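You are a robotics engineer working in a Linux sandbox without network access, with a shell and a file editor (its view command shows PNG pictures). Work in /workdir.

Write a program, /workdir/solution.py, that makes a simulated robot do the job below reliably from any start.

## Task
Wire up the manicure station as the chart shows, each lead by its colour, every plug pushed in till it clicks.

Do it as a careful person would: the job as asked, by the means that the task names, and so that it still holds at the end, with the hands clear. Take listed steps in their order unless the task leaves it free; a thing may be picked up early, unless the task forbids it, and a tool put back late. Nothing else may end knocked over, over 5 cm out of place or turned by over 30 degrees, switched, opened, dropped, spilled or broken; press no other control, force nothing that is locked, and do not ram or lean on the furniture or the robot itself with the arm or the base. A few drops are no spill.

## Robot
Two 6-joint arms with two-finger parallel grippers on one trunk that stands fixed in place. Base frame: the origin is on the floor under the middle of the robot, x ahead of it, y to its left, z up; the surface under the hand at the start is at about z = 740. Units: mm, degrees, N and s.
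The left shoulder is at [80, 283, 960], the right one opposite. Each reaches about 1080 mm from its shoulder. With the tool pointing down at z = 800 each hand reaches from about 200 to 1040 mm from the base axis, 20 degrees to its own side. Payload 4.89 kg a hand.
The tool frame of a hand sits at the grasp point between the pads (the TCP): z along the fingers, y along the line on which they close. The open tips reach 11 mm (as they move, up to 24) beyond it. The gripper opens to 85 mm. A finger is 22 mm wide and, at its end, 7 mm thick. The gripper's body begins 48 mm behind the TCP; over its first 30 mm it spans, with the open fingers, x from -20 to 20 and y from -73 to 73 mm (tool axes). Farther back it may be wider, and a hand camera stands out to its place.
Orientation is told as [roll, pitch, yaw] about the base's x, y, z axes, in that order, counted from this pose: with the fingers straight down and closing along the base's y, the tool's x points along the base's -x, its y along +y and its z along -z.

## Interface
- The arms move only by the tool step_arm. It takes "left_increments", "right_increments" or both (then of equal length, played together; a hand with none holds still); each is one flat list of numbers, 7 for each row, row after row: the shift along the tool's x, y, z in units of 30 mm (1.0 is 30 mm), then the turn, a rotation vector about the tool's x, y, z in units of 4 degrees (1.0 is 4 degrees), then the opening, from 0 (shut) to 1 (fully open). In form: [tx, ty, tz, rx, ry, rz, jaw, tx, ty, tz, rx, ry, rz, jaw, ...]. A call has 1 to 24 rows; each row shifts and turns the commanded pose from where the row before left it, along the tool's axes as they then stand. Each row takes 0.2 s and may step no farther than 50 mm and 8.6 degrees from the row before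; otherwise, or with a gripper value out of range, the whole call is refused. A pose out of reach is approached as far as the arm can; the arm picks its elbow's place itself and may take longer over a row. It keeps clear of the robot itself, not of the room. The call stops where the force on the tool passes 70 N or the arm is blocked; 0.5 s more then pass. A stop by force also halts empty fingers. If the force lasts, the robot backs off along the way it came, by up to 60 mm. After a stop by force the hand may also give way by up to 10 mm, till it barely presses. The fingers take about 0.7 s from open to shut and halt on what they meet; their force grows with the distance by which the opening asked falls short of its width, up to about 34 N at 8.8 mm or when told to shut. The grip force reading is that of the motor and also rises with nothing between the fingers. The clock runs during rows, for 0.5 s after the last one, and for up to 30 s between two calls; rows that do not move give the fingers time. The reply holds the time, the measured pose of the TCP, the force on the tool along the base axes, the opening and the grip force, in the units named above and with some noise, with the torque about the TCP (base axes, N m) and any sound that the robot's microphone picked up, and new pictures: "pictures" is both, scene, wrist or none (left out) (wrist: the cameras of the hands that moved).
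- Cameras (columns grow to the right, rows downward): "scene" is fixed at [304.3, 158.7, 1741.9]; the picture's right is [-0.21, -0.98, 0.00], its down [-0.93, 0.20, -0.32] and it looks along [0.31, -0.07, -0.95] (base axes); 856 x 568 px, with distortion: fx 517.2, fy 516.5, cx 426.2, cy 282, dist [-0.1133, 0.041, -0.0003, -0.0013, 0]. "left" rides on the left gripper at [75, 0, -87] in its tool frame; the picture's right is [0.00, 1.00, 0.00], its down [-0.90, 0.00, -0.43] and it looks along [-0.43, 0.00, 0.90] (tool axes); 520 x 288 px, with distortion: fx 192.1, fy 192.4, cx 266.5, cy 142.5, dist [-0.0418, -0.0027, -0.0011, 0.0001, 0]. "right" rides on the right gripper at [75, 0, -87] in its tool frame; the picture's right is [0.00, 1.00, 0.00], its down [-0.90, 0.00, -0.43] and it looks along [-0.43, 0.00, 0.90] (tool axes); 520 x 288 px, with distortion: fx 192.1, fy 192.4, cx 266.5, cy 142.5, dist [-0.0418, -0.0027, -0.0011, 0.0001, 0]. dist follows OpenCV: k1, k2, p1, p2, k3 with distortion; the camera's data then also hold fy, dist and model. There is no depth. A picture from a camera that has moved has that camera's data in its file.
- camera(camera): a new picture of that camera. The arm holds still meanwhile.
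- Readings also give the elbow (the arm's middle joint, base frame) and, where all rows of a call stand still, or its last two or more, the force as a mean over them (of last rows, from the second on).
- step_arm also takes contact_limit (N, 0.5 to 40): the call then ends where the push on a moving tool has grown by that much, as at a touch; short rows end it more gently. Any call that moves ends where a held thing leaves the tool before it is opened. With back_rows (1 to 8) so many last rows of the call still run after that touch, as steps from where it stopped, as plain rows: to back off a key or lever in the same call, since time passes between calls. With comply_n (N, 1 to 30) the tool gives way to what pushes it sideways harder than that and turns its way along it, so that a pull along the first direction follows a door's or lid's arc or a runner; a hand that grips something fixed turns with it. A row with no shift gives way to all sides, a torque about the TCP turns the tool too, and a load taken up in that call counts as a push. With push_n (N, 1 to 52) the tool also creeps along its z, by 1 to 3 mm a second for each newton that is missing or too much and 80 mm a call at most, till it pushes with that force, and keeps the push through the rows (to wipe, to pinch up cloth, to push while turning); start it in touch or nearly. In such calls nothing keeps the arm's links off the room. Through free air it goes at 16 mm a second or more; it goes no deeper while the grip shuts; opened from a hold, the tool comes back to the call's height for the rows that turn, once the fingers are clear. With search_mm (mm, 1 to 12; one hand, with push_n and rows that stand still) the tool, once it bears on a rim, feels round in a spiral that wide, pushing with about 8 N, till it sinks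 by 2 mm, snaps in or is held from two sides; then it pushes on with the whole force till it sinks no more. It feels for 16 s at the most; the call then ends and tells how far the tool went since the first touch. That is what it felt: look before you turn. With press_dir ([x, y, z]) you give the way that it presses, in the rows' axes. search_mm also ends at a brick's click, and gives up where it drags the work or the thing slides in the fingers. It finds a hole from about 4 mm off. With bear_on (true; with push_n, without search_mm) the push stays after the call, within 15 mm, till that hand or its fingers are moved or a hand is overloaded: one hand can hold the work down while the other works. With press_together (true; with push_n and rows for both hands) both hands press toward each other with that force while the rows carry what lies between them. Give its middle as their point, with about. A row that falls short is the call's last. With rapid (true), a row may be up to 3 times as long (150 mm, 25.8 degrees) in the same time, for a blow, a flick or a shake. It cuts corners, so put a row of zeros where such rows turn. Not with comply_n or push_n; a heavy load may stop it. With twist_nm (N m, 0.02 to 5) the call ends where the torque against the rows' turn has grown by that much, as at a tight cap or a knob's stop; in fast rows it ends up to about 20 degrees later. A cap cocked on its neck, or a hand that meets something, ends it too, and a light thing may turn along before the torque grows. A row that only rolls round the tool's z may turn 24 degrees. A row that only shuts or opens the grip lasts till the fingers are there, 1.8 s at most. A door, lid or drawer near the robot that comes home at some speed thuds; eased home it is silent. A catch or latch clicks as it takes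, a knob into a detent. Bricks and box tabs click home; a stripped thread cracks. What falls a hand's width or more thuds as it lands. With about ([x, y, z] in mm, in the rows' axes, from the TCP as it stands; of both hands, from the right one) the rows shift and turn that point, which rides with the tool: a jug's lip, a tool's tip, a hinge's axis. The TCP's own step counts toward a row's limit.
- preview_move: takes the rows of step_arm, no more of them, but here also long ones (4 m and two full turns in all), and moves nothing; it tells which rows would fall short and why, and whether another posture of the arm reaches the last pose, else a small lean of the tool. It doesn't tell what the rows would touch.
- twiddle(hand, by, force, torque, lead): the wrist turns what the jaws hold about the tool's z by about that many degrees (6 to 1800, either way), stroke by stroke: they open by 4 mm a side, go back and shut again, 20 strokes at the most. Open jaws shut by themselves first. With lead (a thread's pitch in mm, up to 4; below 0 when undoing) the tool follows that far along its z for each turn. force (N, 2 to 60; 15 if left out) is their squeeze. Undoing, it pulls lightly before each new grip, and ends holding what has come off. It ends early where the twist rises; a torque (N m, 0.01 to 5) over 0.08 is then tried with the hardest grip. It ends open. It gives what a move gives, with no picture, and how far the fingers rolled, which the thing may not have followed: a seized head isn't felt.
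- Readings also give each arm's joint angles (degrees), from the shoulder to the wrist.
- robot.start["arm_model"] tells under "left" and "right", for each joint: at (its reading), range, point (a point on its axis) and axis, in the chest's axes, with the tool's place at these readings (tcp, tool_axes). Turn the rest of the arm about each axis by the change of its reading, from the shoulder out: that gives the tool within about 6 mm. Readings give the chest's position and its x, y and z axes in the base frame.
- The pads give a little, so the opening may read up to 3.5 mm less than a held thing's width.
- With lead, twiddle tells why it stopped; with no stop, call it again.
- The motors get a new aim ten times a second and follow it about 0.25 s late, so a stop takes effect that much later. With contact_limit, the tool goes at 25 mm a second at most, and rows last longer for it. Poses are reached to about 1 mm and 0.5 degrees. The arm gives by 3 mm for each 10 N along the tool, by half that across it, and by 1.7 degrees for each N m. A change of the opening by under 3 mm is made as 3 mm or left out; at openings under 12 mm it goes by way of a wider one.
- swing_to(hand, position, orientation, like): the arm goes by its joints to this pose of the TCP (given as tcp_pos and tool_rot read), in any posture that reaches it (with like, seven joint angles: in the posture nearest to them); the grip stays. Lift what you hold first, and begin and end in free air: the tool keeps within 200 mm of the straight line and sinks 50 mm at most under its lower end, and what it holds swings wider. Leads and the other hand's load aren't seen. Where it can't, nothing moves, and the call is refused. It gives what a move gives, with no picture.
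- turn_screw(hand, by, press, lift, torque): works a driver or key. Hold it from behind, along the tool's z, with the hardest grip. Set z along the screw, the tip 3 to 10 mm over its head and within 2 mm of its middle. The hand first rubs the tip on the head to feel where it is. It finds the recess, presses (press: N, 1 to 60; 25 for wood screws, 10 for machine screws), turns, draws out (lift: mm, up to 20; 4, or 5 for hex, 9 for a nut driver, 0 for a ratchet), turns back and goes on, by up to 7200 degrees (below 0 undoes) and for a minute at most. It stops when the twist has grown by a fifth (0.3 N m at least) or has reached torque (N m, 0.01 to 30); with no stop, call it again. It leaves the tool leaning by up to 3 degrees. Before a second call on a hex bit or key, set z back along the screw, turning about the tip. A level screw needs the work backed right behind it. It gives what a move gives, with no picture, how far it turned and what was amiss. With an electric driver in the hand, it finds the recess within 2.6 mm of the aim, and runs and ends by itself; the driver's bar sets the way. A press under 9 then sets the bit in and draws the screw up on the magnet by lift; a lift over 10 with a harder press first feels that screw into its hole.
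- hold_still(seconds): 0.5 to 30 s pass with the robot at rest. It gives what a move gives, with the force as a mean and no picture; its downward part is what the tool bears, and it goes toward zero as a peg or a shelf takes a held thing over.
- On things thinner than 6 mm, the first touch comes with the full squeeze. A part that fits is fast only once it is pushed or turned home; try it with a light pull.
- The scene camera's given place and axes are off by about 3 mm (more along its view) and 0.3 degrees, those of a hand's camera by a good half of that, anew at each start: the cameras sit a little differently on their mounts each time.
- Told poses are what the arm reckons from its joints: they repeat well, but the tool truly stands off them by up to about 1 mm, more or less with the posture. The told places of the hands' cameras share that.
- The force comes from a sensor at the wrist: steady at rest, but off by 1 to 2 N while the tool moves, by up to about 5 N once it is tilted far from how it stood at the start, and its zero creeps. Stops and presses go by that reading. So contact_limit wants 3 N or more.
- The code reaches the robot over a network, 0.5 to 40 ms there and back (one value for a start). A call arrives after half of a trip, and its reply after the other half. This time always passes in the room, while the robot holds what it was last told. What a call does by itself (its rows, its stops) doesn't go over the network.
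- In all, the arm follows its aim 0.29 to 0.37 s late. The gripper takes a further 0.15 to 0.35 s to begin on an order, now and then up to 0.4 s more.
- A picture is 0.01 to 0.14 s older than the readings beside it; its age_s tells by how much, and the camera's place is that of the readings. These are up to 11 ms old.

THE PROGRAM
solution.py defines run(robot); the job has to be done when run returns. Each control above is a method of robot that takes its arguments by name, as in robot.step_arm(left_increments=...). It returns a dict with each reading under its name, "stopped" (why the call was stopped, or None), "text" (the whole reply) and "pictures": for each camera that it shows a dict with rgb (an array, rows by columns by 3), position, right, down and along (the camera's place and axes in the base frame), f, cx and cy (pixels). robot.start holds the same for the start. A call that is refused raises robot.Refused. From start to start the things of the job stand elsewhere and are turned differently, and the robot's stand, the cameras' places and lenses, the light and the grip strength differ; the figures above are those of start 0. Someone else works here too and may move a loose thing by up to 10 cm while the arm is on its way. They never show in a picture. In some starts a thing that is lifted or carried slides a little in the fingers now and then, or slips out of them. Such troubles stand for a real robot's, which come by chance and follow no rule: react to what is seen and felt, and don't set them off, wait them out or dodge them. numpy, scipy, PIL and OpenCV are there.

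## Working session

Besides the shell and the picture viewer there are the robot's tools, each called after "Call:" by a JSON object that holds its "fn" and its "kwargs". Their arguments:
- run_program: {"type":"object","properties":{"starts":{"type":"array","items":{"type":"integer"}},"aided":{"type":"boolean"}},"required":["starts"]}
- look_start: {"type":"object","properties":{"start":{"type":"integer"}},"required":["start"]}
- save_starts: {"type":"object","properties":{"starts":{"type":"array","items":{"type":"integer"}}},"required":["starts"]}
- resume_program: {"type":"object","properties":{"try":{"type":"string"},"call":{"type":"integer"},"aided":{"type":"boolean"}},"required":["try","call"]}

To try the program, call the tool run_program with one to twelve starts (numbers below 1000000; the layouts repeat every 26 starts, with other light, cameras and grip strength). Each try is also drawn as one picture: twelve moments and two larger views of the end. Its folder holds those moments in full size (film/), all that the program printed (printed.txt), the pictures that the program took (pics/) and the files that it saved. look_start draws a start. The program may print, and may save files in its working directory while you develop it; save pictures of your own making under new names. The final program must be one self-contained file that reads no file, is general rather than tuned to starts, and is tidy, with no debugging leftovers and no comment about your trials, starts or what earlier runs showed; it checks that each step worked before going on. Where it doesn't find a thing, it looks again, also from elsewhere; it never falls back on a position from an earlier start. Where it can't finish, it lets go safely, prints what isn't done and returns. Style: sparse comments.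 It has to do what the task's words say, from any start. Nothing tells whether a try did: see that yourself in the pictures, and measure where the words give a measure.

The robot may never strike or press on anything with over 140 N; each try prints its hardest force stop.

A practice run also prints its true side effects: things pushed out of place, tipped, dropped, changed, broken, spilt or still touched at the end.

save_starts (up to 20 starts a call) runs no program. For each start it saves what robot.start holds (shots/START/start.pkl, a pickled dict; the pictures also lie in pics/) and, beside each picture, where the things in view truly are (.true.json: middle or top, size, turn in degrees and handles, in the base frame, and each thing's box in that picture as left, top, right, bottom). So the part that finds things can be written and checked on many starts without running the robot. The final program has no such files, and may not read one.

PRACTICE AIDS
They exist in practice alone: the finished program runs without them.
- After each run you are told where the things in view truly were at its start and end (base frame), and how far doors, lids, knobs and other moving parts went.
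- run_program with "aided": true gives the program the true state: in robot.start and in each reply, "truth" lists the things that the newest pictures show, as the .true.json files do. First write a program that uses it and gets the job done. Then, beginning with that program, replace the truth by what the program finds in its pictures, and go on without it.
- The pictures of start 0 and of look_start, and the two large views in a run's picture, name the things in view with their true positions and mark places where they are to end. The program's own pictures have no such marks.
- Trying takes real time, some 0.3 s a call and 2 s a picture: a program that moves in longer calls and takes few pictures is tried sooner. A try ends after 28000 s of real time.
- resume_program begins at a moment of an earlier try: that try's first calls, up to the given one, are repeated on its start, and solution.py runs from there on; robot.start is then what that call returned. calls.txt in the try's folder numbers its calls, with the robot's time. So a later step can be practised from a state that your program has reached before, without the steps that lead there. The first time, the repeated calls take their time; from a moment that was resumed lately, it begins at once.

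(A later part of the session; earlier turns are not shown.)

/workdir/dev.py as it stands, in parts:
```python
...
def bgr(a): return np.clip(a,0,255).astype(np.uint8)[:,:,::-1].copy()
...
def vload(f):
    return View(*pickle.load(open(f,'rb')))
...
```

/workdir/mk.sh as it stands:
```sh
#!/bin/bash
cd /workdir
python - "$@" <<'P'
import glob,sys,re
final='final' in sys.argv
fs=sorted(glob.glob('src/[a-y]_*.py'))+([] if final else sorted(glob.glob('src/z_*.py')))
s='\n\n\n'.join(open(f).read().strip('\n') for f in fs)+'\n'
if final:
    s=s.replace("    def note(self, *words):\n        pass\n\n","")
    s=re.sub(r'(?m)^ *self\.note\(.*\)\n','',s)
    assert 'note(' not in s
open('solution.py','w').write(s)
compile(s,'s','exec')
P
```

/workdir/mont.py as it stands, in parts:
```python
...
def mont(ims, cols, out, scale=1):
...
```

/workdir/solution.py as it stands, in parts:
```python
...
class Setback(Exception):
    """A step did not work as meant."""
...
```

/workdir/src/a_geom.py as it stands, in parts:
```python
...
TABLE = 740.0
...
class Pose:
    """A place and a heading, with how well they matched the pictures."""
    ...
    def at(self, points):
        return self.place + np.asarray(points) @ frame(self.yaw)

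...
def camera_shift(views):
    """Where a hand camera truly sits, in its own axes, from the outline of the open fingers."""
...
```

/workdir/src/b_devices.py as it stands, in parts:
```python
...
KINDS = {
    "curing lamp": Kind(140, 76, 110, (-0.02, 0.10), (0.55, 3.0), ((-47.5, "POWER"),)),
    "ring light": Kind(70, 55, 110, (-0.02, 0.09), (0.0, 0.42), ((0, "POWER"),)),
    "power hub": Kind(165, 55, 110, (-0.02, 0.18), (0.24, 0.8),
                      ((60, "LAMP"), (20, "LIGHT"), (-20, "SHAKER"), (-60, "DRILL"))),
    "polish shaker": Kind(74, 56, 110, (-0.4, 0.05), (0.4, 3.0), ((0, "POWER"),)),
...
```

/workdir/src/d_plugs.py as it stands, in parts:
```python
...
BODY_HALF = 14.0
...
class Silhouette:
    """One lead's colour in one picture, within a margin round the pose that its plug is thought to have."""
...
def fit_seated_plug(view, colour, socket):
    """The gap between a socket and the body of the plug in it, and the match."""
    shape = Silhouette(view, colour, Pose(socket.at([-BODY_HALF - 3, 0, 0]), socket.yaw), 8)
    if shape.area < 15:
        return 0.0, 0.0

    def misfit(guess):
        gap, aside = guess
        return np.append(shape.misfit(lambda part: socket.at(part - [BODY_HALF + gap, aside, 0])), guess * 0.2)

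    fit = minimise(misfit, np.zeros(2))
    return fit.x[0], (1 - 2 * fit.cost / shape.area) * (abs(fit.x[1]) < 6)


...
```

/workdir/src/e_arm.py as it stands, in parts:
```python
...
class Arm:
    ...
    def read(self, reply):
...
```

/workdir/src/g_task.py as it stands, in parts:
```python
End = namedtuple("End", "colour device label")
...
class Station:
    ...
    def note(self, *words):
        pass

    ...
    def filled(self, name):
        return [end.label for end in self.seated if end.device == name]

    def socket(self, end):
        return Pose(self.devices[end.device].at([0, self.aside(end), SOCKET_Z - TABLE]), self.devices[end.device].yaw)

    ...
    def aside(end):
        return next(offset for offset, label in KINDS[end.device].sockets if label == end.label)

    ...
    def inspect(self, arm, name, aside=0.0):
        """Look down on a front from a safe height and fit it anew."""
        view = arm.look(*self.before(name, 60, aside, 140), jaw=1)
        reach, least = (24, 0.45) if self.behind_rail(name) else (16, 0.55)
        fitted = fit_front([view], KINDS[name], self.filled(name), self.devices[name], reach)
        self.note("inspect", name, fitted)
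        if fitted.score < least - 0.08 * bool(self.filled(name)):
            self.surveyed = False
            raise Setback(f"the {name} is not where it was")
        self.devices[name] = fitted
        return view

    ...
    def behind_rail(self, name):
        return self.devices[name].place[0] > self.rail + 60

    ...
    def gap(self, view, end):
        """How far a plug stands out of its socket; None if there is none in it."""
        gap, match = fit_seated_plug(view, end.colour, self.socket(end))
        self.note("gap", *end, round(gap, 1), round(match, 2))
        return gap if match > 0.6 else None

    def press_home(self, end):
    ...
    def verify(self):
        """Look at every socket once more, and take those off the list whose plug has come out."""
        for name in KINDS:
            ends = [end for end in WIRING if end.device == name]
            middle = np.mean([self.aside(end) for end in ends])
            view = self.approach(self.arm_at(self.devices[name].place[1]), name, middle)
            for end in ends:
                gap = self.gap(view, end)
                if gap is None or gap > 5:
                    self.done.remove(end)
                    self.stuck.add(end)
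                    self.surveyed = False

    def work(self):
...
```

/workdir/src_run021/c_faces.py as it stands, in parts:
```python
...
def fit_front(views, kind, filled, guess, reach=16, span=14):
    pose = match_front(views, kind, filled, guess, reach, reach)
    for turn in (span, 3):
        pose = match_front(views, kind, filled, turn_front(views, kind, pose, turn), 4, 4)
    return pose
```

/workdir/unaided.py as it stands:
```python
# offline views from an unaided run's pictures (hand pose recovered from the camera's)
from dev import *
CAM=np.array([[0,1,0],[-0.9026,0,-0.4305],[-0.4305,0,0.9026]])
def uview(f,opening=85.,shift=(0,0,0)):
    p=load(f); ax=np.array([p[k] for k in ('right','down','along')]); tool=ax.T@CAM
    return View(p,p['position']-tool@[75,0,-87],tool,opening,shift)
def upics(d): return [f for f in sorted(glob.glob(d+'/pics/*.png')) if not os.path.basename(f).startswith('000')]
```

View /workdir/v/a.png

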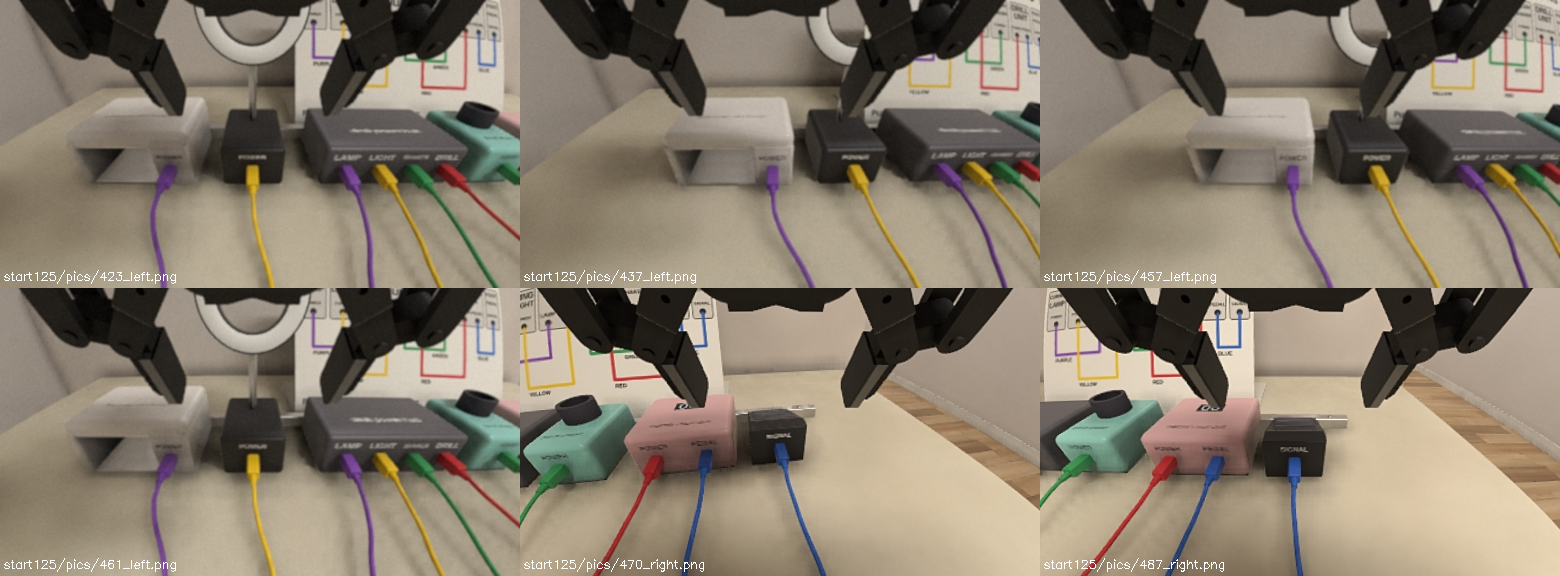

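```bash
cd /workdir && cat > sub.py <<'P'
def sub(path, pairs):
    s=open(path).read()
    for a,b in pairs:
        assert s.count(a)==1,(path,a,s.count(a))
        s=s.replace(a,b)
    open(path,'w').write(s)
P
python - <<'P'
from sub import sub
sub('src/d_plugs.py',[
('''    """The gap between a socket and the body of the plug in it, and the match."""
    shape = Silhouette(view, colour, Pose(socket.at([-BODY_HALF - 3, 0, 0]), socket.yaw), 8)
    if shape.area < 15:
        return 0.0, 0.0
''','''    """The gap between a socket and the body of the plug in it, how far to its left that plug is, and the match."""
    shape = Silhouette(view, colour, Pose(socket.at([-BODY_HALF - 3, 0, 0]), socket.yaw), 11)
    if shape.area < 15:
        return 0.0, 0.0, 0.0
'''),
("socket.at(part - [BODY_HALF + gap, aside, 0])","socket.at(part + [-BODY_HALF - gap, aside, 0])"),
("    return fit.x[0], (1 - 2 * fit.cost / shape.area) * (abs(fit.x[1]) < 6)\n","    return *fit.x, 1 - 2 * fit.cost / shape.area\n"),
])
sub('src/g_task.py',[
('''        gap, match = fit_seated_plug(view, end.colour, self.socket(end))
        self.note("gap", *end, round(gap, 1), round(match, 2))
        return gap if match > 0.6 else None
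''','''        gap, aside, match = fit_seated_plug(view, end.colour, self.socket(end))
        self.note("gap", *end, round(gap, 1), round(aside, 1), round(match, 2))
        if match < 0.6 or abs(aside) > 12:
            return None
        if abs(aside) > 3:
            # The plug marks its socket better than a faint label does.
            self.devices[end.device].place = self.devices[end.device].at([0, aside, 0])
        return gap
'''),
('''                    self.stuck.add(end)
                    self.surveyed = False
''','''                    self.stuck.add(end)
                    self.surveyed &= not self.behind_rail(name)
'''),
])
P
python - <<'P'
from dev import *
rows=[]
for d in sorted(glob.glob('runs/01[56]_*')+glob.glob('runs/021_*')):
    pose={}
    for l in open(d+'/log.txt'):
        m=re.match(r'\[(\d+) t\d+\] inspect (.*) <(\S+),(\S+) (\S+) s(\S+)>',l)
        if m: pose[m[2]]=Pose(np.array([float(m[3]),float(m[4]),TABLE]),float(m[5]),float(m[6]))
        m=re.match(r'\[(\d+) t\d+\] gap (\w+) (.*) ([A-Z]+) (\S+) (\S+)',l)
        if m:
            v=vload(glob.glob(f'{d}/v{int(m[1]):03d}_*')[0]); e=End(m[2],m[3],m[4]); p=pose[e.device]
            r=[fit_seated_plug(v,e.colour,Pose(p.at([0,Station.aside(e)+o,30]),p.yaw)) for o in (0,-7,7)]
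            rows.append((d[5:],e,p.score,float(m[5]),*np.ravel(r)))
A=np.array([r[2:] for r in rows]); np.set_printoptions(precision=2,linewidth=150)
print(len(A)); print(np.percentile(A,(0,1,50,99,100),axis=0))
for r in rows:
    if r[4]>3.2 or abs(r[5])>2.5 or min(r[6],r[9],r[12])<0.7 or r[2]<0.6: print(r[0],*r[1],np.array(r[2:]))
P
```

```text
311
[[  0.48  -1.4   -1.41  -5.64   0.83  -0.89   1.37   0.81  -1.13 -12.71   0.78]
 [  0.54  -1.    -1.02  -0.85   0.87  -0.46   6.1    0.83  -0.69  -7.9    0.82]
 [  0.86   1.4    1.42   0.28   0.97   1.64   7.28   0.94   1.57  -6.69   0.93]
 [  0.94   3.19   3.21   2.25   0.99   3.3    9.21   0.98   3.54  -4.71   0.98]
 [  0.94   3.4    3.35   2.86   0.99   3.64   9.78   0.99   3.86  -4.     0.99]]
015_start75 purple curing lamp POWER [ 0.58  1.4   1.42 -0.45  0.99  1.84  6.54  0.97  2.   -7.44  0.9 ]
015_start75 green power hub SHAKER [ 0.86  3.3   3.28  0.16  0.98  3.64  7.18  0.96  3.52 -6.86  0.95]
016_start86 blue drill unit PEDAL [ 0.82  3.4   3.35  0.26  0.96  3.54  7.25  0.95  3.52 -6.74  0.93]
016_start88 purple curing lamp POWER [  0.58   3.4    3.3   -5.64   0.97   3.24   1.37   0.99   3.86 -12.71   0.95]
016_start98 purple curing lamp POWER [ 0.54  3.2   3.22 -0.11  0.99  3.48  6.89  0.96  3.55 -7.09  0.93]
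021_start105 purple curing lamp POWER [ 0.48  2.3   2.32  2.86  0.97  2.59  9.78  0.95  2.4  -4.    0.96]
021_start27 purple curing lamp POWER [ 0.49  2.    1.99  2.47  0.98  2.41  9.42  0.95  2.04 -4.5   0.96]
021_start53 purple curing lamp POWER [ 0.54  1.5   1.47  2.36  0.98  1.92  9.33  0.96  1.57 -4.6   0.96]
021_start79 purple curing lamp POWER [ 0.59  2.9   2.86  2.66  0.97  3.11  9.58  0.95  2.9  -4.29  0.95]
```

```bash
cd /workdir && python - <<'P'
from sub import sub
sub('src/g_task.py',[
('''        """Look down on a front from a safe height and fit it anew."""
''','''        """Look down on a front from a safe height, and know it by its labels or by a plug that sits in it."""
'''),
('''        reach, least = (24, 0.45) if self.behind_rail(name) else (16, 0.55)
''','''        reach = 24 if self.behind_rail(name) else 16
'''),
('''        if fitted.score < least - 0.08 * bool(self.filled(name)):
            self.surveyed = False
            raise Setback(f"the {name} is not where it was")
        self.devices[name] = fitted
''','''        if fitted.score > 0.55:
            self.devices[name] = fitted
        elif all(self.gap(view, end) is None for end in self.seated if end.device == name):
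            self.surveyed = False
            raise Setback(f"the {name} is not where it was")
'''),
("                if gap is None or gap > 5:\n","                if gap is None or gap > (8 if self.behind_rail(name) else 5):\n"),
])
P
./mk.sh final; awk 'length>120' solution.py | wc -l; md5sum solution.py; cp solution.py final_v2.py
```

```text
0
47ab9a9c6a6209f0a109b8fee73acbf6  solution.py
```

Call:
{"fn": "run_program", "kwargs": {"starts": [132,133,134,135,136,137,138,139,140,141,142,143]}}

```text
start 132: the program ran to its end; ended at 608 s after 387 calls; force stops 0; side effects: none; picture: runs/023_start132/film.png
truly, at the start (base frame, mm): purple lead middle [556.0, 238.0, 743.0]; purple plug middle [661.0, 292.0, 746.0], turned -83.0 degrees; purple plug middle [671.0, 212.0, 746.0], turned -83.0 degrees; yellow lead middle [498.0, 438.0, 743.0]; yellow plug middle [615.0, 453.0, 746.0], turned -103.0 degrees; yellow plug middle [597.0, 375.0, 746.0], turned -103.0 degrees; green lead middle [557.0, -70.0, 743.0]; green plug middle [673.0, -47.0, 746.0], turned -99.0 degrees; green plug middle [661.0, -126.0, 746.0], turned -99.0 degrees; red lead middle [573.0, 98.0, 743.0]; red plug middle [671.0, 163.0, 746.0], turned -76.0 degrees; red plug middle [691.0, 86.0, 746.0], turned -76.0 degrees; blue lead middle [565.0, -256.0, 743.0]; blue plug middle [665.0, -176.0, 746.0], turned -70.0 degrees; blue plug middle [693.0, -251.0, 746.0], turned -70.0 degrees; desk ring light middle [805.0, 295.0, 861.0], turned -90.0 degrees
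truly, at the end (base frame, mm): purple lead middle [632.0, 290.0, 754.0]; purple plug middle [735.0, 388.0, 770.0], turned -91.0 degrees; purple plug middle [737.0, 200.0, 770.0], turned -90.0 degrees; yellow lead middle [628.0, 223.0, 753.0]; yellow plug middle [737.0, 295.0, 769.0], turned -90.0 degrees; yellow plug middle [737.0, 160.0, 770.0], turned -90.0 degrees; green lead middle [628.0, 49.0, 753.0]; green plug middle [736.0, 120.0, 770.0], turned -89.0 degrees; green plug middle [735.0, -19.0, 770.0], turned -90.0 degrees; red lead middle [632.0, -24.0, 755.0]; red plug middle [735.0, 80.0, 770.0], turned -90.0 degrees; red plug middle [737.0, -117.0, 770.0], turned -90.0 degrees; blue lead middle [626.0, -225.0, 754.0]; blue plug middle [746.0, -173.0, 770.0], turned -90.0 degrees; blue plug middle [746.0, -274.0, 770.0], turned -90.0 degrees; desk ring light middle [806.0, 295.0, 861.0], turned -90.0 degrees

start 133: the program ran to its end; ended at 624 s after 399 calls; force stops 0; side effects: none; picture: runs/023_start133/film.png
truly, at the start (base frame, mm): purple lead middle [657.0, 226.0, 743.0]; purple plug middle [774.0, 210.0, 746.0], turned -117.0 degrees; purple plug middle [737.0, 140.0, 746.0], turned -118.0 degrees; yellow lead middle [632.0, 337.0, 742.0]; yellow plug middle [742.0, 380.0, 746.0], turned -88.0 degrees; yellow plug middle [745.0, 300.0, 746.0], turned -89.0 degrees; green lead middle [676.0, -100.0, 743.0]; green plug middle [772.0, -31.0, 746.0], turned -74.0 degrees; green plug middle [794.0, -107.0, 746.0], turned -74.0 degrees; red lead middle [676.0, 34.0, 743.0]; red plug middle [778.0, 94.0, 746.0], turned -79.0 degrees; red plug middle [792.0, 16.0, 746.0], turned -79.0 degrees; blue lead middle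 [578.0, -203.0, 738.0]; blue plug middle [703.0, -178.0, 746.0], turned -97.0 degrees; blue plug middle [694.0, -257.0, 746.0], turned -97.0 degrees; mini curing lamp middle [933.0, 389.0, 778.0], turned -90.0 degrees
truly, at the end (base frame, mm): purple lead middle [782.0, 243.0, 754.0]; purple plug middle [886.0, 346.0, 770.0], turned -90.0 degrees; purple plug middle [885.0, 147.0, 770.0], turned -90.0 degrees; yellow lead middle [778.0, 169.0, 753.0]; yellow plug middle [887.0, 245.0, 770.0], turned -90.0 degrees; yellow plug middle [887.0, 107.0, 770.0], turned -90.0 degrees; green lead middle [777.0, 2.0, 753.0]; green plug middle [886.0, 66.0, 770.0], turned -89.0 degrees; green plug middle [886.0, -59.0, 770.0], turned -90.0 degrees; red lead middle [782.0, -74.0, 753.0]; red plug middle [886.0, 27.0, 770.0], turned -90.0 degrees; red plug middle [885.0, -164.0, 769.0], turned -91.0 degrees; blue lead middle [776.0, -266.0, 755.0]; blue plug middle [896.0, -221.0, 770.0], turned -90.0 degrees; blue plug middle [897.0, -314.0, 770.0], turned -90.0 degrees

start 134: the program ran to its end; ended at 558 s after 366 calls; force stops 0; side effects: none; picture: runs/023_start134/film.png
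truly, at the start (base frame, mm): purple lead middle [505.0, 143.0, 744.0]; purple plug middle [617.0, 187.0, 746.0], turned -89.0 degrees; purple plug middle [615.0, 98.0, 747.0], turned -90.0 degrees; yellow lead middle [552.0, 312.0, 743.0]; yellow plug middle [667.0, 343.0, 746.0], turned -95.0 degrees; yellow plug middle [660.0, 263.0, 746.0], turned -95.0 degrees; green lead middle [581.0, -117.0, 743.0]; green plug middle [696.0, -145.0, 746.0], turned -124.0 degrees; green plug middle [652.0, -212.0, 746.0], turned -124.0 degrees; red lead middle [584.0, 67.0, 743.0]; red plug middle [672.0, 148.0, 746.0], turned -70.0 degrees; red plug middle [701.0, 73.0, 746.0], turned -69.0 degrees; blue lead middle [546.0, -305.0, 743.0]; blue plug middle [669.0, -269.0, 746.0], turned -92.0 degrees; blue plug middle [667.0, -349.0, 746.0], turned -92.0 degrees; drill unit middle [792.0, -246.0, 770.0], turned -91.0 degrees
truly, at the end (base frame, mm): purple lead middle [631.0, 191.0, 754.0]; purple plug middle [736.0, 291.0, 770.0], turned -88.0 degrees; purple plug middle [736.0, 101.0, 770.0], turned -90.0 degrees; yellow lead middle [628.0, 121.0, 753.0]; yellow plug middle [736.0, 195.0, 769.0], turned -90.0 degrees; yellow plug middle [737.0, 60.0, 770.0], turned -90.0 degrees; green lead middle [627.0, -45.0, 753.0]; green plug middle [736.0, 20.0, 770.0], turned -89.0 degrees; green plug middle [736.0, -109.0, 770.0], turned -90.0 degrees; red lead middle [633.0, -124.0, 754.0]; red plug middle [736.0, -20.0, 770.0], turned -90.0 degrees; red plug middle [736.0, -218.0, 770.0], turned -91.0 degrees; blue lead middle [626.0, -325.0, 754.0]; blue plug middle [746.0, -274.0, 770.0], turned -90.0 degrees; blue plug middle [747.0, -372.0, 770.0], turned -90.0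 degrees; mini curing lamp middle [804.0, 340.0, 778.0], turned -88.0 degrees

start 135: the program ran to its end; ended at 575 s after 376 calls; force stops 0; side effects: none; picture: runs/023_start135/film.png
truly, at the start (base frame, mm): purple lead middle [597.0, 189.0, 743.0]; purple plug middle [716.0, 202.0, 746.0], turned -103.0 degrees; purple plug middle [695.0, 125.0, 747.0], turned -103.0 degrees; yellow lead middle [614.0, 315.0, 743.0]; yellow plug middle [722.0, 363.0, 746.0], turned -86.0 degrees; yellow plug middle [727.0, 283.0, 746.0], turned -86.0 degrees; green lead middle [626.0, -45.0, 743.0]; green plug middle [743.0, -55.0, 746.0], turned -115.0 degrees; green plug middle [710.0, -127.0, 746.0], turned -115.0 degrees; red lead middle [696.0, 98.0, 743.0]; red plug middle [806.0, 139.0, 746.0], turned -89.0 degrees; red plug middle [807.0, 59.0, 746.0], turned -90.0 degrees; blue lead middle [635.0, -207.0, 743.0]; blue plug middle [761.0, -227.0, 746.0], turned -117.0 degrees; blue plug middle [725.0, -298.0, 746.0], turned -117.0 degrees; desk ring light middle [905.0, 245.0, 861.0], turned -90.0 degrees
truly, at the end (base frame, mm): purple lead middle [733.0, 244.0, 754.0]; purple plug middle [835.0, 349.0, 770.0], turned -89.0 degrees; purple plug middle [837.0, 149.0, 770.0], turned -90.0 degrees; yellow lead middle [727.0, 172.0, 753.0]; yellow plug middle [836.0, 244.0, 770.0], turned -90.0 degrees; yellow plug middle [835.0, 110.0, 770.0], turned -90.0 degrees; green lead middle [728.0, 0.0, 753.0]; green plug middle [836.0, 69.0, 769.0], turned -89.0 degrees; green plug middle [837.0, -67.0, 770.0], turned -90.0 degrees; red lead middle [732.0, -71.0, 754.0]; red plug middle [836.0, 29.0, 770.0], turned -90.0 degrees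; red plug middle [836.0, -162.0, 770.0], turned -90.0 degrees; blue lead middle [727.0, -272.0, 754.0]; blue plug middle [847.0, -218.0, 770.0], turned -90.0 degrees; blue plug middle [847.0, -331.0, 770.0], turned -90.0 degrees; desk ring light middle [906.0, 245.0, 861.0], turned -90.0 degrees

start 136: the program ran to its end; ended at 591 s after 391 calls; force stops 0; side effects: none; picture: runs/023_start136/film.png
truly, at the start (base frame, mm): purple lead middle [542.0, 238.0, 744.0]; purple plug middle [656.0, 269.0, 746.0], turned -95.0 degrees; purple plug middle [649.0, 189.0, 746.0], turned -95.0 degrees; yellow lead middle [535.0, 328.0, 743.0]; yellow plug middle [619.0, 413.0, 746.0], turned -65.0 degrees; yellow plug middle [652.0, 340.0, 746.0], turned -64.0 degrees; green lead middle [585.0, -85.0, 743.0]; green plug middle [702.0, -69.0, 746.0], turned -102.0 degrees; green plug middle [686.0, -147.0, 746.0], turned -102.0 degrees; red lead middle [553.0, 72.0, 743.0]; red plug middle [672.0, 76.0, 746.0], turned -108.0 degrees; red plug middle [647.0, 0.0, 746.0], turned -108.0 degrees; blue lead middle [528.0, -296.0, 743.0]; blue plug middle [643.0, -241.0, 746.0], turned -83.0 degrees; blue plug middle [653.0, -321.0, 746.0], turned -83.0 degrees; desk ring light middle [805.0, 245.0, 861.0], turned -90.0 degrees
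truly, at the end (base frame, mm): purple lead middle [632.0, 239.0, 754.0]; purple plug middle [736.0, 338.0, 770.0], turned -91.0 degrees; purple plug middle [735.0, 145.0, 770.0], turned -91.0 degrees; yellow lead middle [628.0, 170.0, 753.0]; yellow plug middle [737.0, 245.0, 770.0], turned -90.0 degrees; yellow plug middle [737.0, 105.0, 770.0], turned -90.0 degrees; green lead middle [628.0, -6.0, 753.0]; green plug middle [736.0, 64.0, 770.0], turned -89.0 degrees; green plug middle [737.0, -72.0, 770.0], turned -90.0 degrees; red lead middle [633.0, -78.0, 754.0]; red plug middle [736.0, 25.0, 770.0], turned -90.0 degrees; red plug middle [737.0, -171.0, 770.0], turned -90.0 degrees; blue lead middle [626.0, -273.0, 754.0]; blue plug middle [746.0, -227.0, 770.0], turned -90.0 degrees; blue plug middle [746.0, -322.0, 770.0], turned -90.0 degrees; desk ring light middle [806.0, 245.0, 861.0], turned -90.0 degrees

start 137: the program ran to its end; ended at 656 s after 430 calls; force stops 0; side effects: none; picture: runs/023_start137/film.png
truly, at the start (base frame, mm): purple lead middle [700.0, 206.0, 743.0]; purple plug middle [818.0, 200.0, 746.0], turned -113.0 degrees; purple plug middle [787.0, 126.0, 746.0], turned -113.0 degrees; yellow lead middle [722.0, 329.0, 743.0]; yellow plug middle [838.0, 353.0, 746.0], turned -98.0 degrees; yellow plug middle [827.0, 274.0, 746.0], turned -98.0 degrees; green lead middle [733.0, -84.0, 744.0]; green plug middle [851.0, -81.0, 746.0], turned -108.0 degrees; green plug middle [826.0, -157.0, 746.0], turned -107.0 degrees; red lead middle [709.0, -37.0, 743.0]; red plug middle [785.0, 45.0, 746.0], turned -63.0 degrees; red plug middle [831.0, -19.0, 747.0], turned -68.0 degrees; blue lead middle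 [640.0, -332.0, 743.0]; blue plug middle [729.0, -241.0, 746.0], turned -63.0 degrees; blue plug middle [766.0, -312.0, 746.0], turned -63.0 degrees
truly, at the end (base frame, mm): purple lead middle [783.0, 193.0, 754.0]; purple plug middle [886.0, 294.0, 770.0], turned -90.0 degrees; purple plug middle [886.0, 99.0, 770.0], turned -91.0 degrees; yellow lead middle [778.0, 122.0, 753.0]; yellow plug middle [887.0, 195.0, 770.0], turned -90.0 degrees; yellow plug middle [887.0, 59.0, 770.0], turned -90.0 degrees; green lead middle [797.0, -47.0, 756.0]; green plug middle [886.0, 19.0, 769.0], turned 92.0 degrees; green plug middle [885.0, -117.0, 769.0], turned 90.0 degrees; red lead middle [783.0, -121.0, 755.0]; red plug middle [887.0, -21.0, 770.0], turned -90.0 degrees; red plug middle [887.0, -216.0, 770.0], turned -91.0 degrees; blue lead middle [776.0, -330.0, 754.0]; blue plug middle [896.0, -272.0, 770.0], turned -90.0 degrees; blue plug middle [897.0, -379.0, 770.0], turned -90.0 degrees
Setback: the green plug does not click into the polish shaker

start 138: the program ran to its end; ended at 671 s after 451 calls; force stops 0; side effects: none; picture: runs/023_start138/film.png
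truly, at the start (base frame, mm): purple lead middle [684.0, 126.0, 743.0]; purple plug middle [801.0, 143.0, 746.0], turned -103.0 degrees; purple plug middle [785.0, 64.0, 746.0], turned -102.0 degrees; yellow lead middle [574.0, 182.0, 743.0]; yellow plug middle [652.0, 269.0, 746.0], turned -62.0 degrees; yellow plug middle [695.0, 193.0, 747.0], turned -67.0 degrees; green lead middle [653.0, -186.0, 743.0]; green plug middle [755.0, -126.0, 746.0], turned -79.0 degrees; green plug middle [770.0, -204.0, 746.0], turned -79.0 degrees; red lead middle [624.0, -6.0, 743.0]; red plug middle [739.0, 24.0, 746.0], turned -95.0 degrees; red plug middle [732.0, -56.0, 746.0], turned -95.0 degrees; blue lead middle [594.0, -343.0, 743.0]; blue plug middle [721.0, -324.0, 746.0], turned -100.0 degrees; blue plug middle [707.0, -403.0, 746.0], turned -100.0 degrees; foot pedal middle [884.0, -428.0, 768.0], turned -93.0 degrees
truly, at the end (base frame, mm): purple lead middle [732.0, 138.0, 754.0]; purple plug middle [835.0, 238.0, 770.0], turned -90.0 degrees; purple plug middle [836.0, 46.0, 770.0], turned -91.0 degrees; yellow lead middle [728.0, 67.0, 753.0]; yellow plug middle [836.0, 145.0, 770.0], turned -90.0 degrees; yellow plug middle [835.0, 6.0, 770.0], turned -90.0 degrees; green lead middle [728.0, -102.0, 753.0]; green plug middle [836.0, -34.0, 770.0], turned -89.0 degrees; green plug middle [837.0, -168.0, 770.0], turned -90.0 degrees; red lead middle [731.0, -171.0, 754.0]; red plug middle [836.0, -74.0, 770.0], turned -90.0 degrees; red plug middle [835.0, -260.0, 770.0], turned -91.0 degrees; blue lead middle [727.0, -374.0, 754.0]; blue plug middle [847.0, -316.0, 770.0], turned -90.0 degrees; blue plug middle [847.0, -429.0, 770.0], turned -90.0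 degrees; mini curing lamp middle [906.0, 285.0, 778.0], turned -90.0 degrees

start 139: the program ran to its end; ended at 560 s after 371 calls; force stops 0; side effects: none; picture: runs/023_start139/film.png
truly, at the start (base frame, mm): purple lead middle [547.0, 117.0, 743.0]; purple plug middle [651.0, 172.0, 746.0], turned -82.0 degrees; purple plug middle [663.0, 93.0, 746.0], turned -82.0 degrees; yellow lead middle [520.0, 258.0, 743.0]; yellow plug middle [633.0, 294.0, 746.0], turned -92.0 degrees; yellow plug middle [630.0, 214.0, 746.0], turned -92.0 degrees; green lead middle [532.0, -151.0, 744.0]; green plug middle [645.0, -148.0, 746.0], turned -108.0 degrees; green plug middle [630.0, -222.0, 746.0], turned -111.0 degrees; red lead middle [515.0, -53.0, 744.0]; red plug middle [622.0, 12.0, 746.0], turned -75.0 degrees; red plug middle [623.0, -66.0, 746.0], turned -73.0 degrees; blue lead middle [467.0, -324.0, 742.0]; blue plug middle [595.0, -314.0, 746.0], turned -103.0 degrees; blue plug middle [576.0, -392.0, 746.0], turned -103.0 degrees; mini curing lamp middle [805.0, 285.0, 778.0], turned -90.0 degrees
truly, at the end (base frame, mm): purple lead middle [632.0, 137.0, 754.0]; purple plug middle [736.0, 238.0, 770.0], turned -90.0 degrees; purple plug middle [735.0, 43.0, 770.0], turned -90.0 degrees; yellow lead middle [628.0, 70.0, 753.0]; yellow plug middle [736.0, 145.0, 770.0], turned -90.0 degrees; yellow plug middle [736.0, 4.0, 770.0], turned -91.0 degrees; green lead middle [628.0, -101.0, 753.0]; green plug middle [737.0, -37.0, 770.0], turned -90.0 degrees; green plug middle [736.0, -165.0, 770.0], turned -90.0 degrees; red lead middle [632.0, -176.0, 755.0]; red plug middle [736.0, -77.0, 770.0], turned -90.0 degrees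; red plug middle [737.0, -267.0, 770.0], turned -91.0 degrees; blue lead middle [625.0, -369.0, 755.0]; blue plug middle [746.0, -323.0, 770.0], turned -90.0 degrees; blue plug middle [746.0, -410.0, 770.0], turned -90.0 degrees; mini curing lamp middle [806.0, 285.0, 778.0], turned -90.0 degrees

start 140: the program ran to its end; ended at 639 s after 409 calls; force stops 0; side effects: none; picture: runs/023_start140/film.png
truly, at the start (base frame, mm): purple lead middle [691.0, 140.0, 743.0]; purple plug middle [780.0, 218.0, 746.0], turned -68.0 degrees; purple plug middle [809.0, 144.0, 746.0], turned -68.0 degrees; yellow lead middle [688.0, 394.0, 743.0]; yellow plug middle [804.0, 374.0, 746.0], turned -120.0 degrees; yellow plug middle [765.0, 304.0, 746.0], turned -120.0 degrees; green lead middle [617.0, -88.0, 742.0]; green plug middle [716.0, -23.0, 746.0], turned -77.0 degrees; green plug middle [735.0, -101.0, 746.0], turned -77.0 degrees; red lead middle [666.0, 22.0, 743.0]; red plug middle [770.0, 80.0, 746.0], turned -81.0 degrees; red plug middle [783.0, 1.0, 746.0], turned -81.0 degrees; blue lead middle [647.0, -211.0, 743.0]; blue plug middle [769.0, -172.0, 746.0], turned -91.0 degrees; blue plug middle [768.0, -252.0, 746.0], turned -91.0 degrees
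truly, at the end (base frame, mm): purple lead middle [782.0, 187.0, 754.0]; purple plug middle [885.0, 287.0, 770.0], turned -91.0 degrees; purple plug middle [886.0, 94.0, 770.0], turned -90.0 degrees; yellow lead middle [778.0, 121.0, 753.0]; yellow plug middle [886.0, 195.0, 770.0], turned -90.0 degrees; yellow plug middle [887.0, 54.0, 770.0], turned -91.0 degrees; green lead middle [778.0, -49.0, 753.0]; green plug middle [887.0, 13.0, 770.0], turned -90.0 degrees; green plug middle [886.0, -111.0, 770.0], turned -90.0 degrees; red lead middle [782.0, -128.0, 754.0]; red plug middle [886.0, -27.0, 770.0], turned -90.0 degrees; red plug middle [886.0, -220.0, 770.0], turned -91.0 degrees; blue lead middle [776.0, -318.0, 754.0]; blue plug middle [895.0, -276.0, 770.0], turned -90.0 degrees; blue plug middle [897.0, -365.0, 770.0], turned -90.0 degrees

start 141: the program ran to its end; ended at 633 s after 425 calls; force stops 0; side effects: none; picture: runs/023_start141/film.png
truly, at the start (base frame, mm): purple lead middle [519.0, -5.0, 742.0]; purple plug middle [629.0, 37.0, 746.0], turned -88.0 degrees; purple plug middle [631.0, -43.0, 746.0], turned -89.0 degrees; yellow lead middle [584.0, 203.0, 743.0]; yellow plug middle [691.0, 254.0, 746.0], turned -84.0 degrees; yellow plug middle [699.0, 174.0, 746.0], turned -84.0 degrees; green lead middle [613.0, -209.0, 743.0]; green plug middle [724.0, -169.0, 746.0], turned -90.0 degrees; green plug middle [724.0, -249.0, 746.0], turned -90.0 degrees; red lead middle [584.0, 20.0, 744.0]; red plug middle [671.0, 101.0, 746.0], turned -68.0 degrees; red plug middle [702.0, 27.0, 746.0], turned -67.0 degrees; blue lead middle [601.0, -396.0, 743.0]; blue plug middle [691.0, -305.0, 746.0], turned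 -63.0 degrees; blue plug middle [728.0, -376.0, 746.0], turned -63.0 degrees; desk ring light middle [855.0, 145.0, 861.0], turned -90.0 degrees
truly, at the end (base frame, mm): purple lead middle [687.0, 153.0, 754.0]; purple plug middle [786.0, 268.0, 770.0], turned -90.0 degrees; purple plug middle [786.0, 43.0, 770.0], turned -91.0 degrees; yellow lead middle [678.0, 70.0, 753.0]; yellow plug middle [787.0, 145.0, 770.0], turned -90.0 degrees; yellow plug middle [786.0, 3.0, 770.0], turned -91.0 degrees; green lead middle [678.0, -105.0, 753.0]; green plug middle [786.0, -37.0, 770.0], turned -89.0 degrees; green plug middle [787.0, -169.0, 770.0], turned -90.0 degrees; red lead middle [681.0, -174.0, 754.0]; red plug middle [786.0, -77.0, 770.0], turned -90.0 degrees; red plug middle [787.0, -259.0, 770.0], turned -90.0 degrees; blue lead middle [676.0, -371.0, 754.0]; blue plug middle [796.0, -315.0, 770.0], turned -90.0 degrees; blue plug middle [796.0, -423.0, 770.0], turned -90.0 degrees; mini curing lamp middle [854.0, 317.0, 778.0], turned -88.0 degrees
Setback: the fingers missed the lead

start 142: the program ran to its end; ended at 617 s after 400 calls; force stops 0; side effects: none; picture: runs/023_start142/film.png
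truly, at the start (base frame, mm): purple lead middle [570.0, 177.0, 745.0]; purple plug middle [683.0, 218.0, 747.0], turned -89.0 degrees; purple plug middle [679.0, 141.0, 747.0], turned -89.0 degrees; yellow lead middle [590.0, 254.0, 744.0]; yellow plug middle [661.0, 347.0, 746.0], turned -57.0 degrees; yellow plug middle [706.0, 281.0, 746.0], turned -56.0 degrees; green lead middle [569.0, -82.0, 743.0]; green plug middle [675.0, -29.0, 746.0], turned -83.0 degrees; green plug middle [684.0, -109.0, 746.0], turned -83.0 degrees; red lead middle [575.0, 113.0, 743.0]; red plug middle [691.0, 93.0, 746.0], turned -118.0 degrees; red plug middle [653.0, 24.0, 746.0], turned -119.0 degrees; blue lead middle [591.0, -296.0, 743.0]; blue plug middle [689.0, -214.0, 746.0], turned -68.0 degrees; blue plug middle [719.0, -288.0, 746.0], turned -68.0 degrees; desk ring light middle [855.0, 245.0, 861.0], turned -90.0 degrees
truly, at the end (base frame, mm): purple lead middle [683.0, 244.0, 754.0]; purple plug middle [786.0, 346.0, 770.0], turned -90.0 degrees; purple plug middle [787.0, 150.0, 770.0], turned -90.0 degrees; yellow lead middle [678.0, 172.0, 753.0]; yellow plug middle [787.0, 245.0, 770.0], turned -90.0 degrees; yellow plug middle [786.0, 110.0, 770.0], turned -90.0 degrees; green lead middle [679.0, -11.0, 753.0]; green plug middle [786.0, 70.0, 770.0], turned -89.0 degrees; green plug middle [786.0, -90.0, 770.0], turned -90.0 degrees; red lead middle [684.0, -79.0, 755.0]; red plug middle [786.0, 30.0, 770.0], turned -90.0 degrees; red plug middle [786.0, -181.0, 770.0], turned -90.0 degrees; blue lead middle [676.0, -286.0, 754.0]; blue plug middle [796.0, -237.0, 770.0], turned -90.0 degrees; blue plug middle [795.0, -331.0, 770.0], turned -90.0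 degrees; desk ring light middle [856.0, 245.0, 861.0], turned -90.0 degrees
Setback: something lies under the fingers

start 143: the program ran to its end; ended at 782 s after 503 calls; force stops 0; side effects: none; picture: runs/023_start143/film.png
truly, at the start (base frame, mm): purple lead middle [601.0, 110.0, 743.0]; purple plug middle [718.0, 115.0, 746.0], turned -106.0 degrees; purple plug middle [696.0, 40.0, 746.0], turned -107.0 degrees; yellow lead middle [581.0, 158.0, 743.0]; yellow plug middle [653.0, 252.0, 746.0], turned -57.0 degrees; yellow plug middle [696.0, 185.0, 747.0], turned -57.0 degrees; green lead middle [661.0, -201.0, 744.0]; green plug middle [778.0, -188.0, 746.0], turned -104.0 degrees; green plug middle [759.0, -266.0, 746.0], turned -103.0 degrees; red lead middle [661.0, -109.0, 743.0]; red plug middle [759.0, -43.0, 746.0], turned -76.0 degrees; red plug middle [779.0, -121.0, 747.0], turned -76.0 degrees; blue lead middle [626.0, -339.0, 743.0]; blue plug middle [751.0, -311.0, 746.0], turned -96.0 degrees; blue plug middle [743.0, -391.0, 746.0], turned -96.0 degrees; foot pedal middle [884.0, -425.0, 768.0], turned -90.0 degrees
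truly, at the end (base frame, mm): purple lead middle [733.0, 144.0, 754.0]; purple plug middle [836.0, 247.0, 770.0], turned -90.0 degrees; purple plug middle [835.0, 47.0, 770.0], turned -90.0 degrees; yellow lead middle [728.0, 71.0, 753.0]; yellow plug middle [837.0, 144.0, 770.0], turned -89.0 degrees; yellow plug middle [836.0, 8.0, 770.0], turned -90.0 degrees; green lead middle [728.0, -101.0, 753.0]; green plug middle [835.0, -33.0, 769.0], turned -89.0 degrees; green plug middle [837.0, -169.0, 770.0], turned -90.0 degrees; red lead middle [732.0, -172.0, 753.0]; red plug middle [837.0, -73.0, 770.0], turned -90.0 degrees; red plug middle [836.0, -261.0, 769.0], turned -90.0 degrees; blue lead middle [726.0, -372.0, 754.0]; blue plug middle [847.0, -317.0, 770.0], turned -90.0 degrees; blue plug middle [846.0, -424.0, 770.0], turned -90.0 degrees; mini curing lamp middle [905.0, 295.0, 778.0], turned -89.0 degrees
```

```bash
cd /workdir; ./mk.sh
```

```text
(no output)
```

Call:
{"fn": "run_program", "kwargs": {"starts": [137,141], "aided": true}}

```text
start 137: the program ran to its end; ended at 619 s after 416 calls; force stops 0; side effects: none; picture: runs/024_start137/film.png
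truly, at the start (base frame, mm): purple lead middle [700.0, 206.0, 743.0]; purple plug middle [818.0, 200.0, 746.0], turned -113.0 degrees; purple plug middle [787.0, 126.0, 746.0], turned -113.0 degrees; yellow lead middle [722.0, 329.0, 743.0]; yellow plug middle [838.0, 353.0, 746.0], turned -98.0 degrees; yellow plug middle [827.0, 274.0, 746.0], turned -98.0 degrees; green lead middle [733.0, -84.0, 744.0]; green plug middle [851.0, -81.0, 746.0], turned -108.0 degrees; green plug middle [826.0, -157.0, 746.0], turned -107.0 degrees; red lead middle [709.0, -37.0, 743.0]; red plug middle [785.0, 45.0, 746.0], turned -63.0 degrees; red plug middle [831.0, -19.0, 747.0], turned -68.0 degrees; blue lead middle [640.0, -332.0, 743.0]; blue plug middle [729.0, -241.0, 746.0], turned -63.0 degrees; blue plug middle [766.0, -312.0, 746.0], turned -63.0 degrees
truly, at the end (base frame, mm): purple lead middle [783.0, 192.0, 754.0]; purple plug middle [887.0, 294.0, 770.0], turned -89.0 degrees; purple plug middle [887.0, 100.0, 770.0], turned -90.0 degrees; yellow lead middle [777.0, 125.0, 753.0]; yellow plug middle [887.0, 195.0, 770.0], turned -90.0 degrees; yellow plug middle [886.0, 60.0, 770.0], turned -90.0 degrees; green lead middle [798.0, -48.0, 758.0]; green plug middle [886.0, 19.0, 770.0], turned 92.0 degrees; green plug middle [885.0, -117.0, 771.0], turned 89.0 degrees; red lead middle [783.0, -119.0, 755.0]; red plug middle [887.0, -20.0, 770.0], turned -89.0 degrees; red plug middle [887.0, -217.0, 770.0], turned -90.0 degrees; blue lead middle [777.0, -329.0, 754.0]; blue plug middle [897.0, -273.0, 770.0], turned -90.0 degrees; blue plug middle [896.0, -380.0, 770.0], turned -90.0 degrees
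setbacks 0 draws 1 calls 416 sim 618.7 real 722

start 141: the program ran to its end; ended at 598 s after 405 calls; force stops 0; side effects: none; picture: runs/024_start141/film.png
truly, at the start (base frame, mm): purple lead middle [519.0, -5.0, 742.0]; purple plug middle [629.0, 37.0, 746.0], turned -88.0 degrees; purple plug middle [631.0, -43.0, 746.0], turned -89.0 degrees; yellow lead middle [584.0, 203.0, 743.0]; yellow plug middle [691.0, 254.0, 746.0], turned -84.0 degrees; yellow plug middle [699.0, 174.0, 746.0], turned -84.0 degrees; green lead middle [613.0, -209.0, 743.0]; green plug middle [724.0, -169.0, 746.0], turned -90.0 degrees; green plug middle [724.0, -249.0, 746.0], turned -90.0 degrees; red lead middle [584.0, 20.0, 744.0]; red plug middle [671.0, 101.0, 746.0], turned -68.0 degrees; red plug middle [702.0, 27.0, 746.0], turned -67.0 degrees; blue lead middle [601.0, -396.0, 743.0]; blue plug middle [691.0, -305.0, 746.0], turned -63.0 degrees; blue plug middle [728.0, -376.0, 746.0], turned -63.0 degrees; desk ring light middle [855.0, 145.0, 861.0], turned -90.0 degrees
truly, at the end (base frame, mm): purple lead middle [687.0, 151.0, 754.0]; purple plug middle [785.0, 267.0, 770.0], turned -90.0 degrees; purple plug middle [787.0, 43.0, 770.0], turned -90.0 degrees; yellow lead middle [679.0, 69.0, 753.0]; yellow plug middle [787.0, 145.0, 770.0], turned -90.0 degrees; yellow plug middle [787.0, 3.0, 770.0], turned -90.0 degrees; green lead middle [677.0, -104.0, 753.0]; green plug middle [786.0, -37.0, 770.0], turned -90.0 degrees; green plug middle [786.0, -168.0, 770.0], turned -91.0 degrees; red lead middle [682.0, -174.0, 754.0]; red plug middle [786.0, -77.0, 770.0], turned -90.0 degrees; red plug middle [787.0, -259.0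, 770.0], turned -90.0 degrees; blue lead middle [676.0, -371.0, 754.0]; blue plug middle [795.0, -315.0, 770.0], turned -90.0 degrees; blue plug middle [797.0, -423.0, 770.0], turned -90.0 degrees; mini curing lamp middle [854.0, 316.0, 778.0], turned -88.0 degrees
setbacks 0 draws 0 calls 405 sim 598.5 real 653
```

```bash
cd /workdir && grep -E "job|green|heard" runs/024_start137/log.txt | sed -n 1,60p | grep -v -E "lane|loose|close" | cut -c1-120 | head -30; python - <<'P'
from unaided import *
d='runs/023_start137'
fs=upics(d)
sh={h:camera_shift([uview(f) for f in fs[:6] if h in f]) for h in ('left','right')}; print(sh)
ims=[]
for f in fs:
    v=uview(f,shift=sh['left' if 'left' in f else 'right'])
    if abs(v.tcp[1]+117)<8 and v.tcp[0]>790:
        out=''
        if v.tcp[2]>860:
            k=KINDS['polish shaker']; p=fit_front([v],k,['POWER'],Pose(np.array([901.,-117,TABLE]),0.))
            out=p,np.round(fit_seated_plug(v,'green',Pose(p.at([0,0,30]),p.yaw)),2)
        print(f[-13:],v.tcp,out)
        i=bgr(v.rgb)[::-1,::-1][90:250,160:360].copy(); i=cv2.resize(i,None,fx=2,fy=2,interpolation=cv2.INTER_CUBIC); cv2.putText(i,f[-13:],(3,310),0,.5,(255,255,255)); ims.append(i)
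mont(ims[-8:],4,'v/a.png',1)
P
```

```text
[112 t189] job <755.6,-316.6 26.9 s0.83> blue foot pedal SIGNAL
[135 t218] heard snap
[141 t225] job <723.4,-246.0 54.9 s0.85> blue drill unit PEDAL
[167 t259] heard snap
[174 t269] job <858.0,-64.9 -14.4 s0.79> green power hub SHAKER
[194 t295] heard snap
[200 t302] job <825.5,-75.2 -73.1 s0.80> green polish shaker POWER
[224 t334] heard snap
[231 t344] job <811.4,112.8 6.0 s0.77> red drill unit POWER
[252 t377] heard snap
[258 t384] job <786.4,2.2 51.4 s0.76> red power hub DRILL
[275 t410] job <790.4,31.1 56.0 s0.78> red power hub DRILL
[295 t439] heard snap
[303 t451] job <808.6,264.4 1.6 s0.74> yellow power hub LIGHT
[321 t477] heard snap
[327 t484] job <801.6,298.8 58.1 s0.76> yellow ring light POWER
[345 t512] heard snap
[352 t522] job <803.5,401.2 0.9 s0.80> purple power hub LAMP
[372 t553] heard snap
[378 t561] job <788.2,386.9 73.1 s0.79> purple curing lamp POWER
[396 t589] heard snap
[407 t604] gap green power hub SHAKER 2.2 -0.1 0.99
[409 t608] gap green polish shaker POWER 0.8 0.6 0.93
{'left': array([-0. ,  0.9,  3. ]), 'right': array([-1.7, -0.8,  1.1])}
022_right.png [ 833.3 -118.2  878.9] (<891.6,-118.3 0.1 s0.42>, array([-14.4,   0.4,   0.5]))
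033_right.png [ 841.6 -118.   878.9] (<899.0,-117.4 0.1 s0.39>, array([-14.8,   0.7,   0.5]))
226_right.png [ 839.6 -116.9  878.5] (<899.5,-117.0 0.1 s0.34>, array([-15.1,   1.2,   0.5]))
239_right.png [ 844.5 -116.3  789.2] 
254_right.png [ 839.5 -115.9  878. ] (<898.7,-118.0 -0.0 s0.77>, array([3.4, 0.4, 0.9]))
255_right.png [ 840.4 -117.6  878. ] (<898.9,-118.0 1.4 s0.87>, array([3.2, 0.5, 0.9]))
274_right.png [ 840.3 -118.6  878.7] (<899.1,-117.4 1.0 s0.81>, array([3.8, 0. , 0.9]))
276_right.png [ 840.3 -118.3  878.5] (<898.9,-117.4 0.7 s0.81>, array([ 4.1, -0.2,  0.9]))
277_right.png [ 841.  -117.3  878.9] (<899.6,-117.5 0.1 s0.87>, array([ 4.2, -0.4,  0.9]))
473_right.png [ 840.8 -118.4  878.9] (<899.0,-117.6 0.0 s0.83>, array([1.7, 0.3, 0.9]))
```

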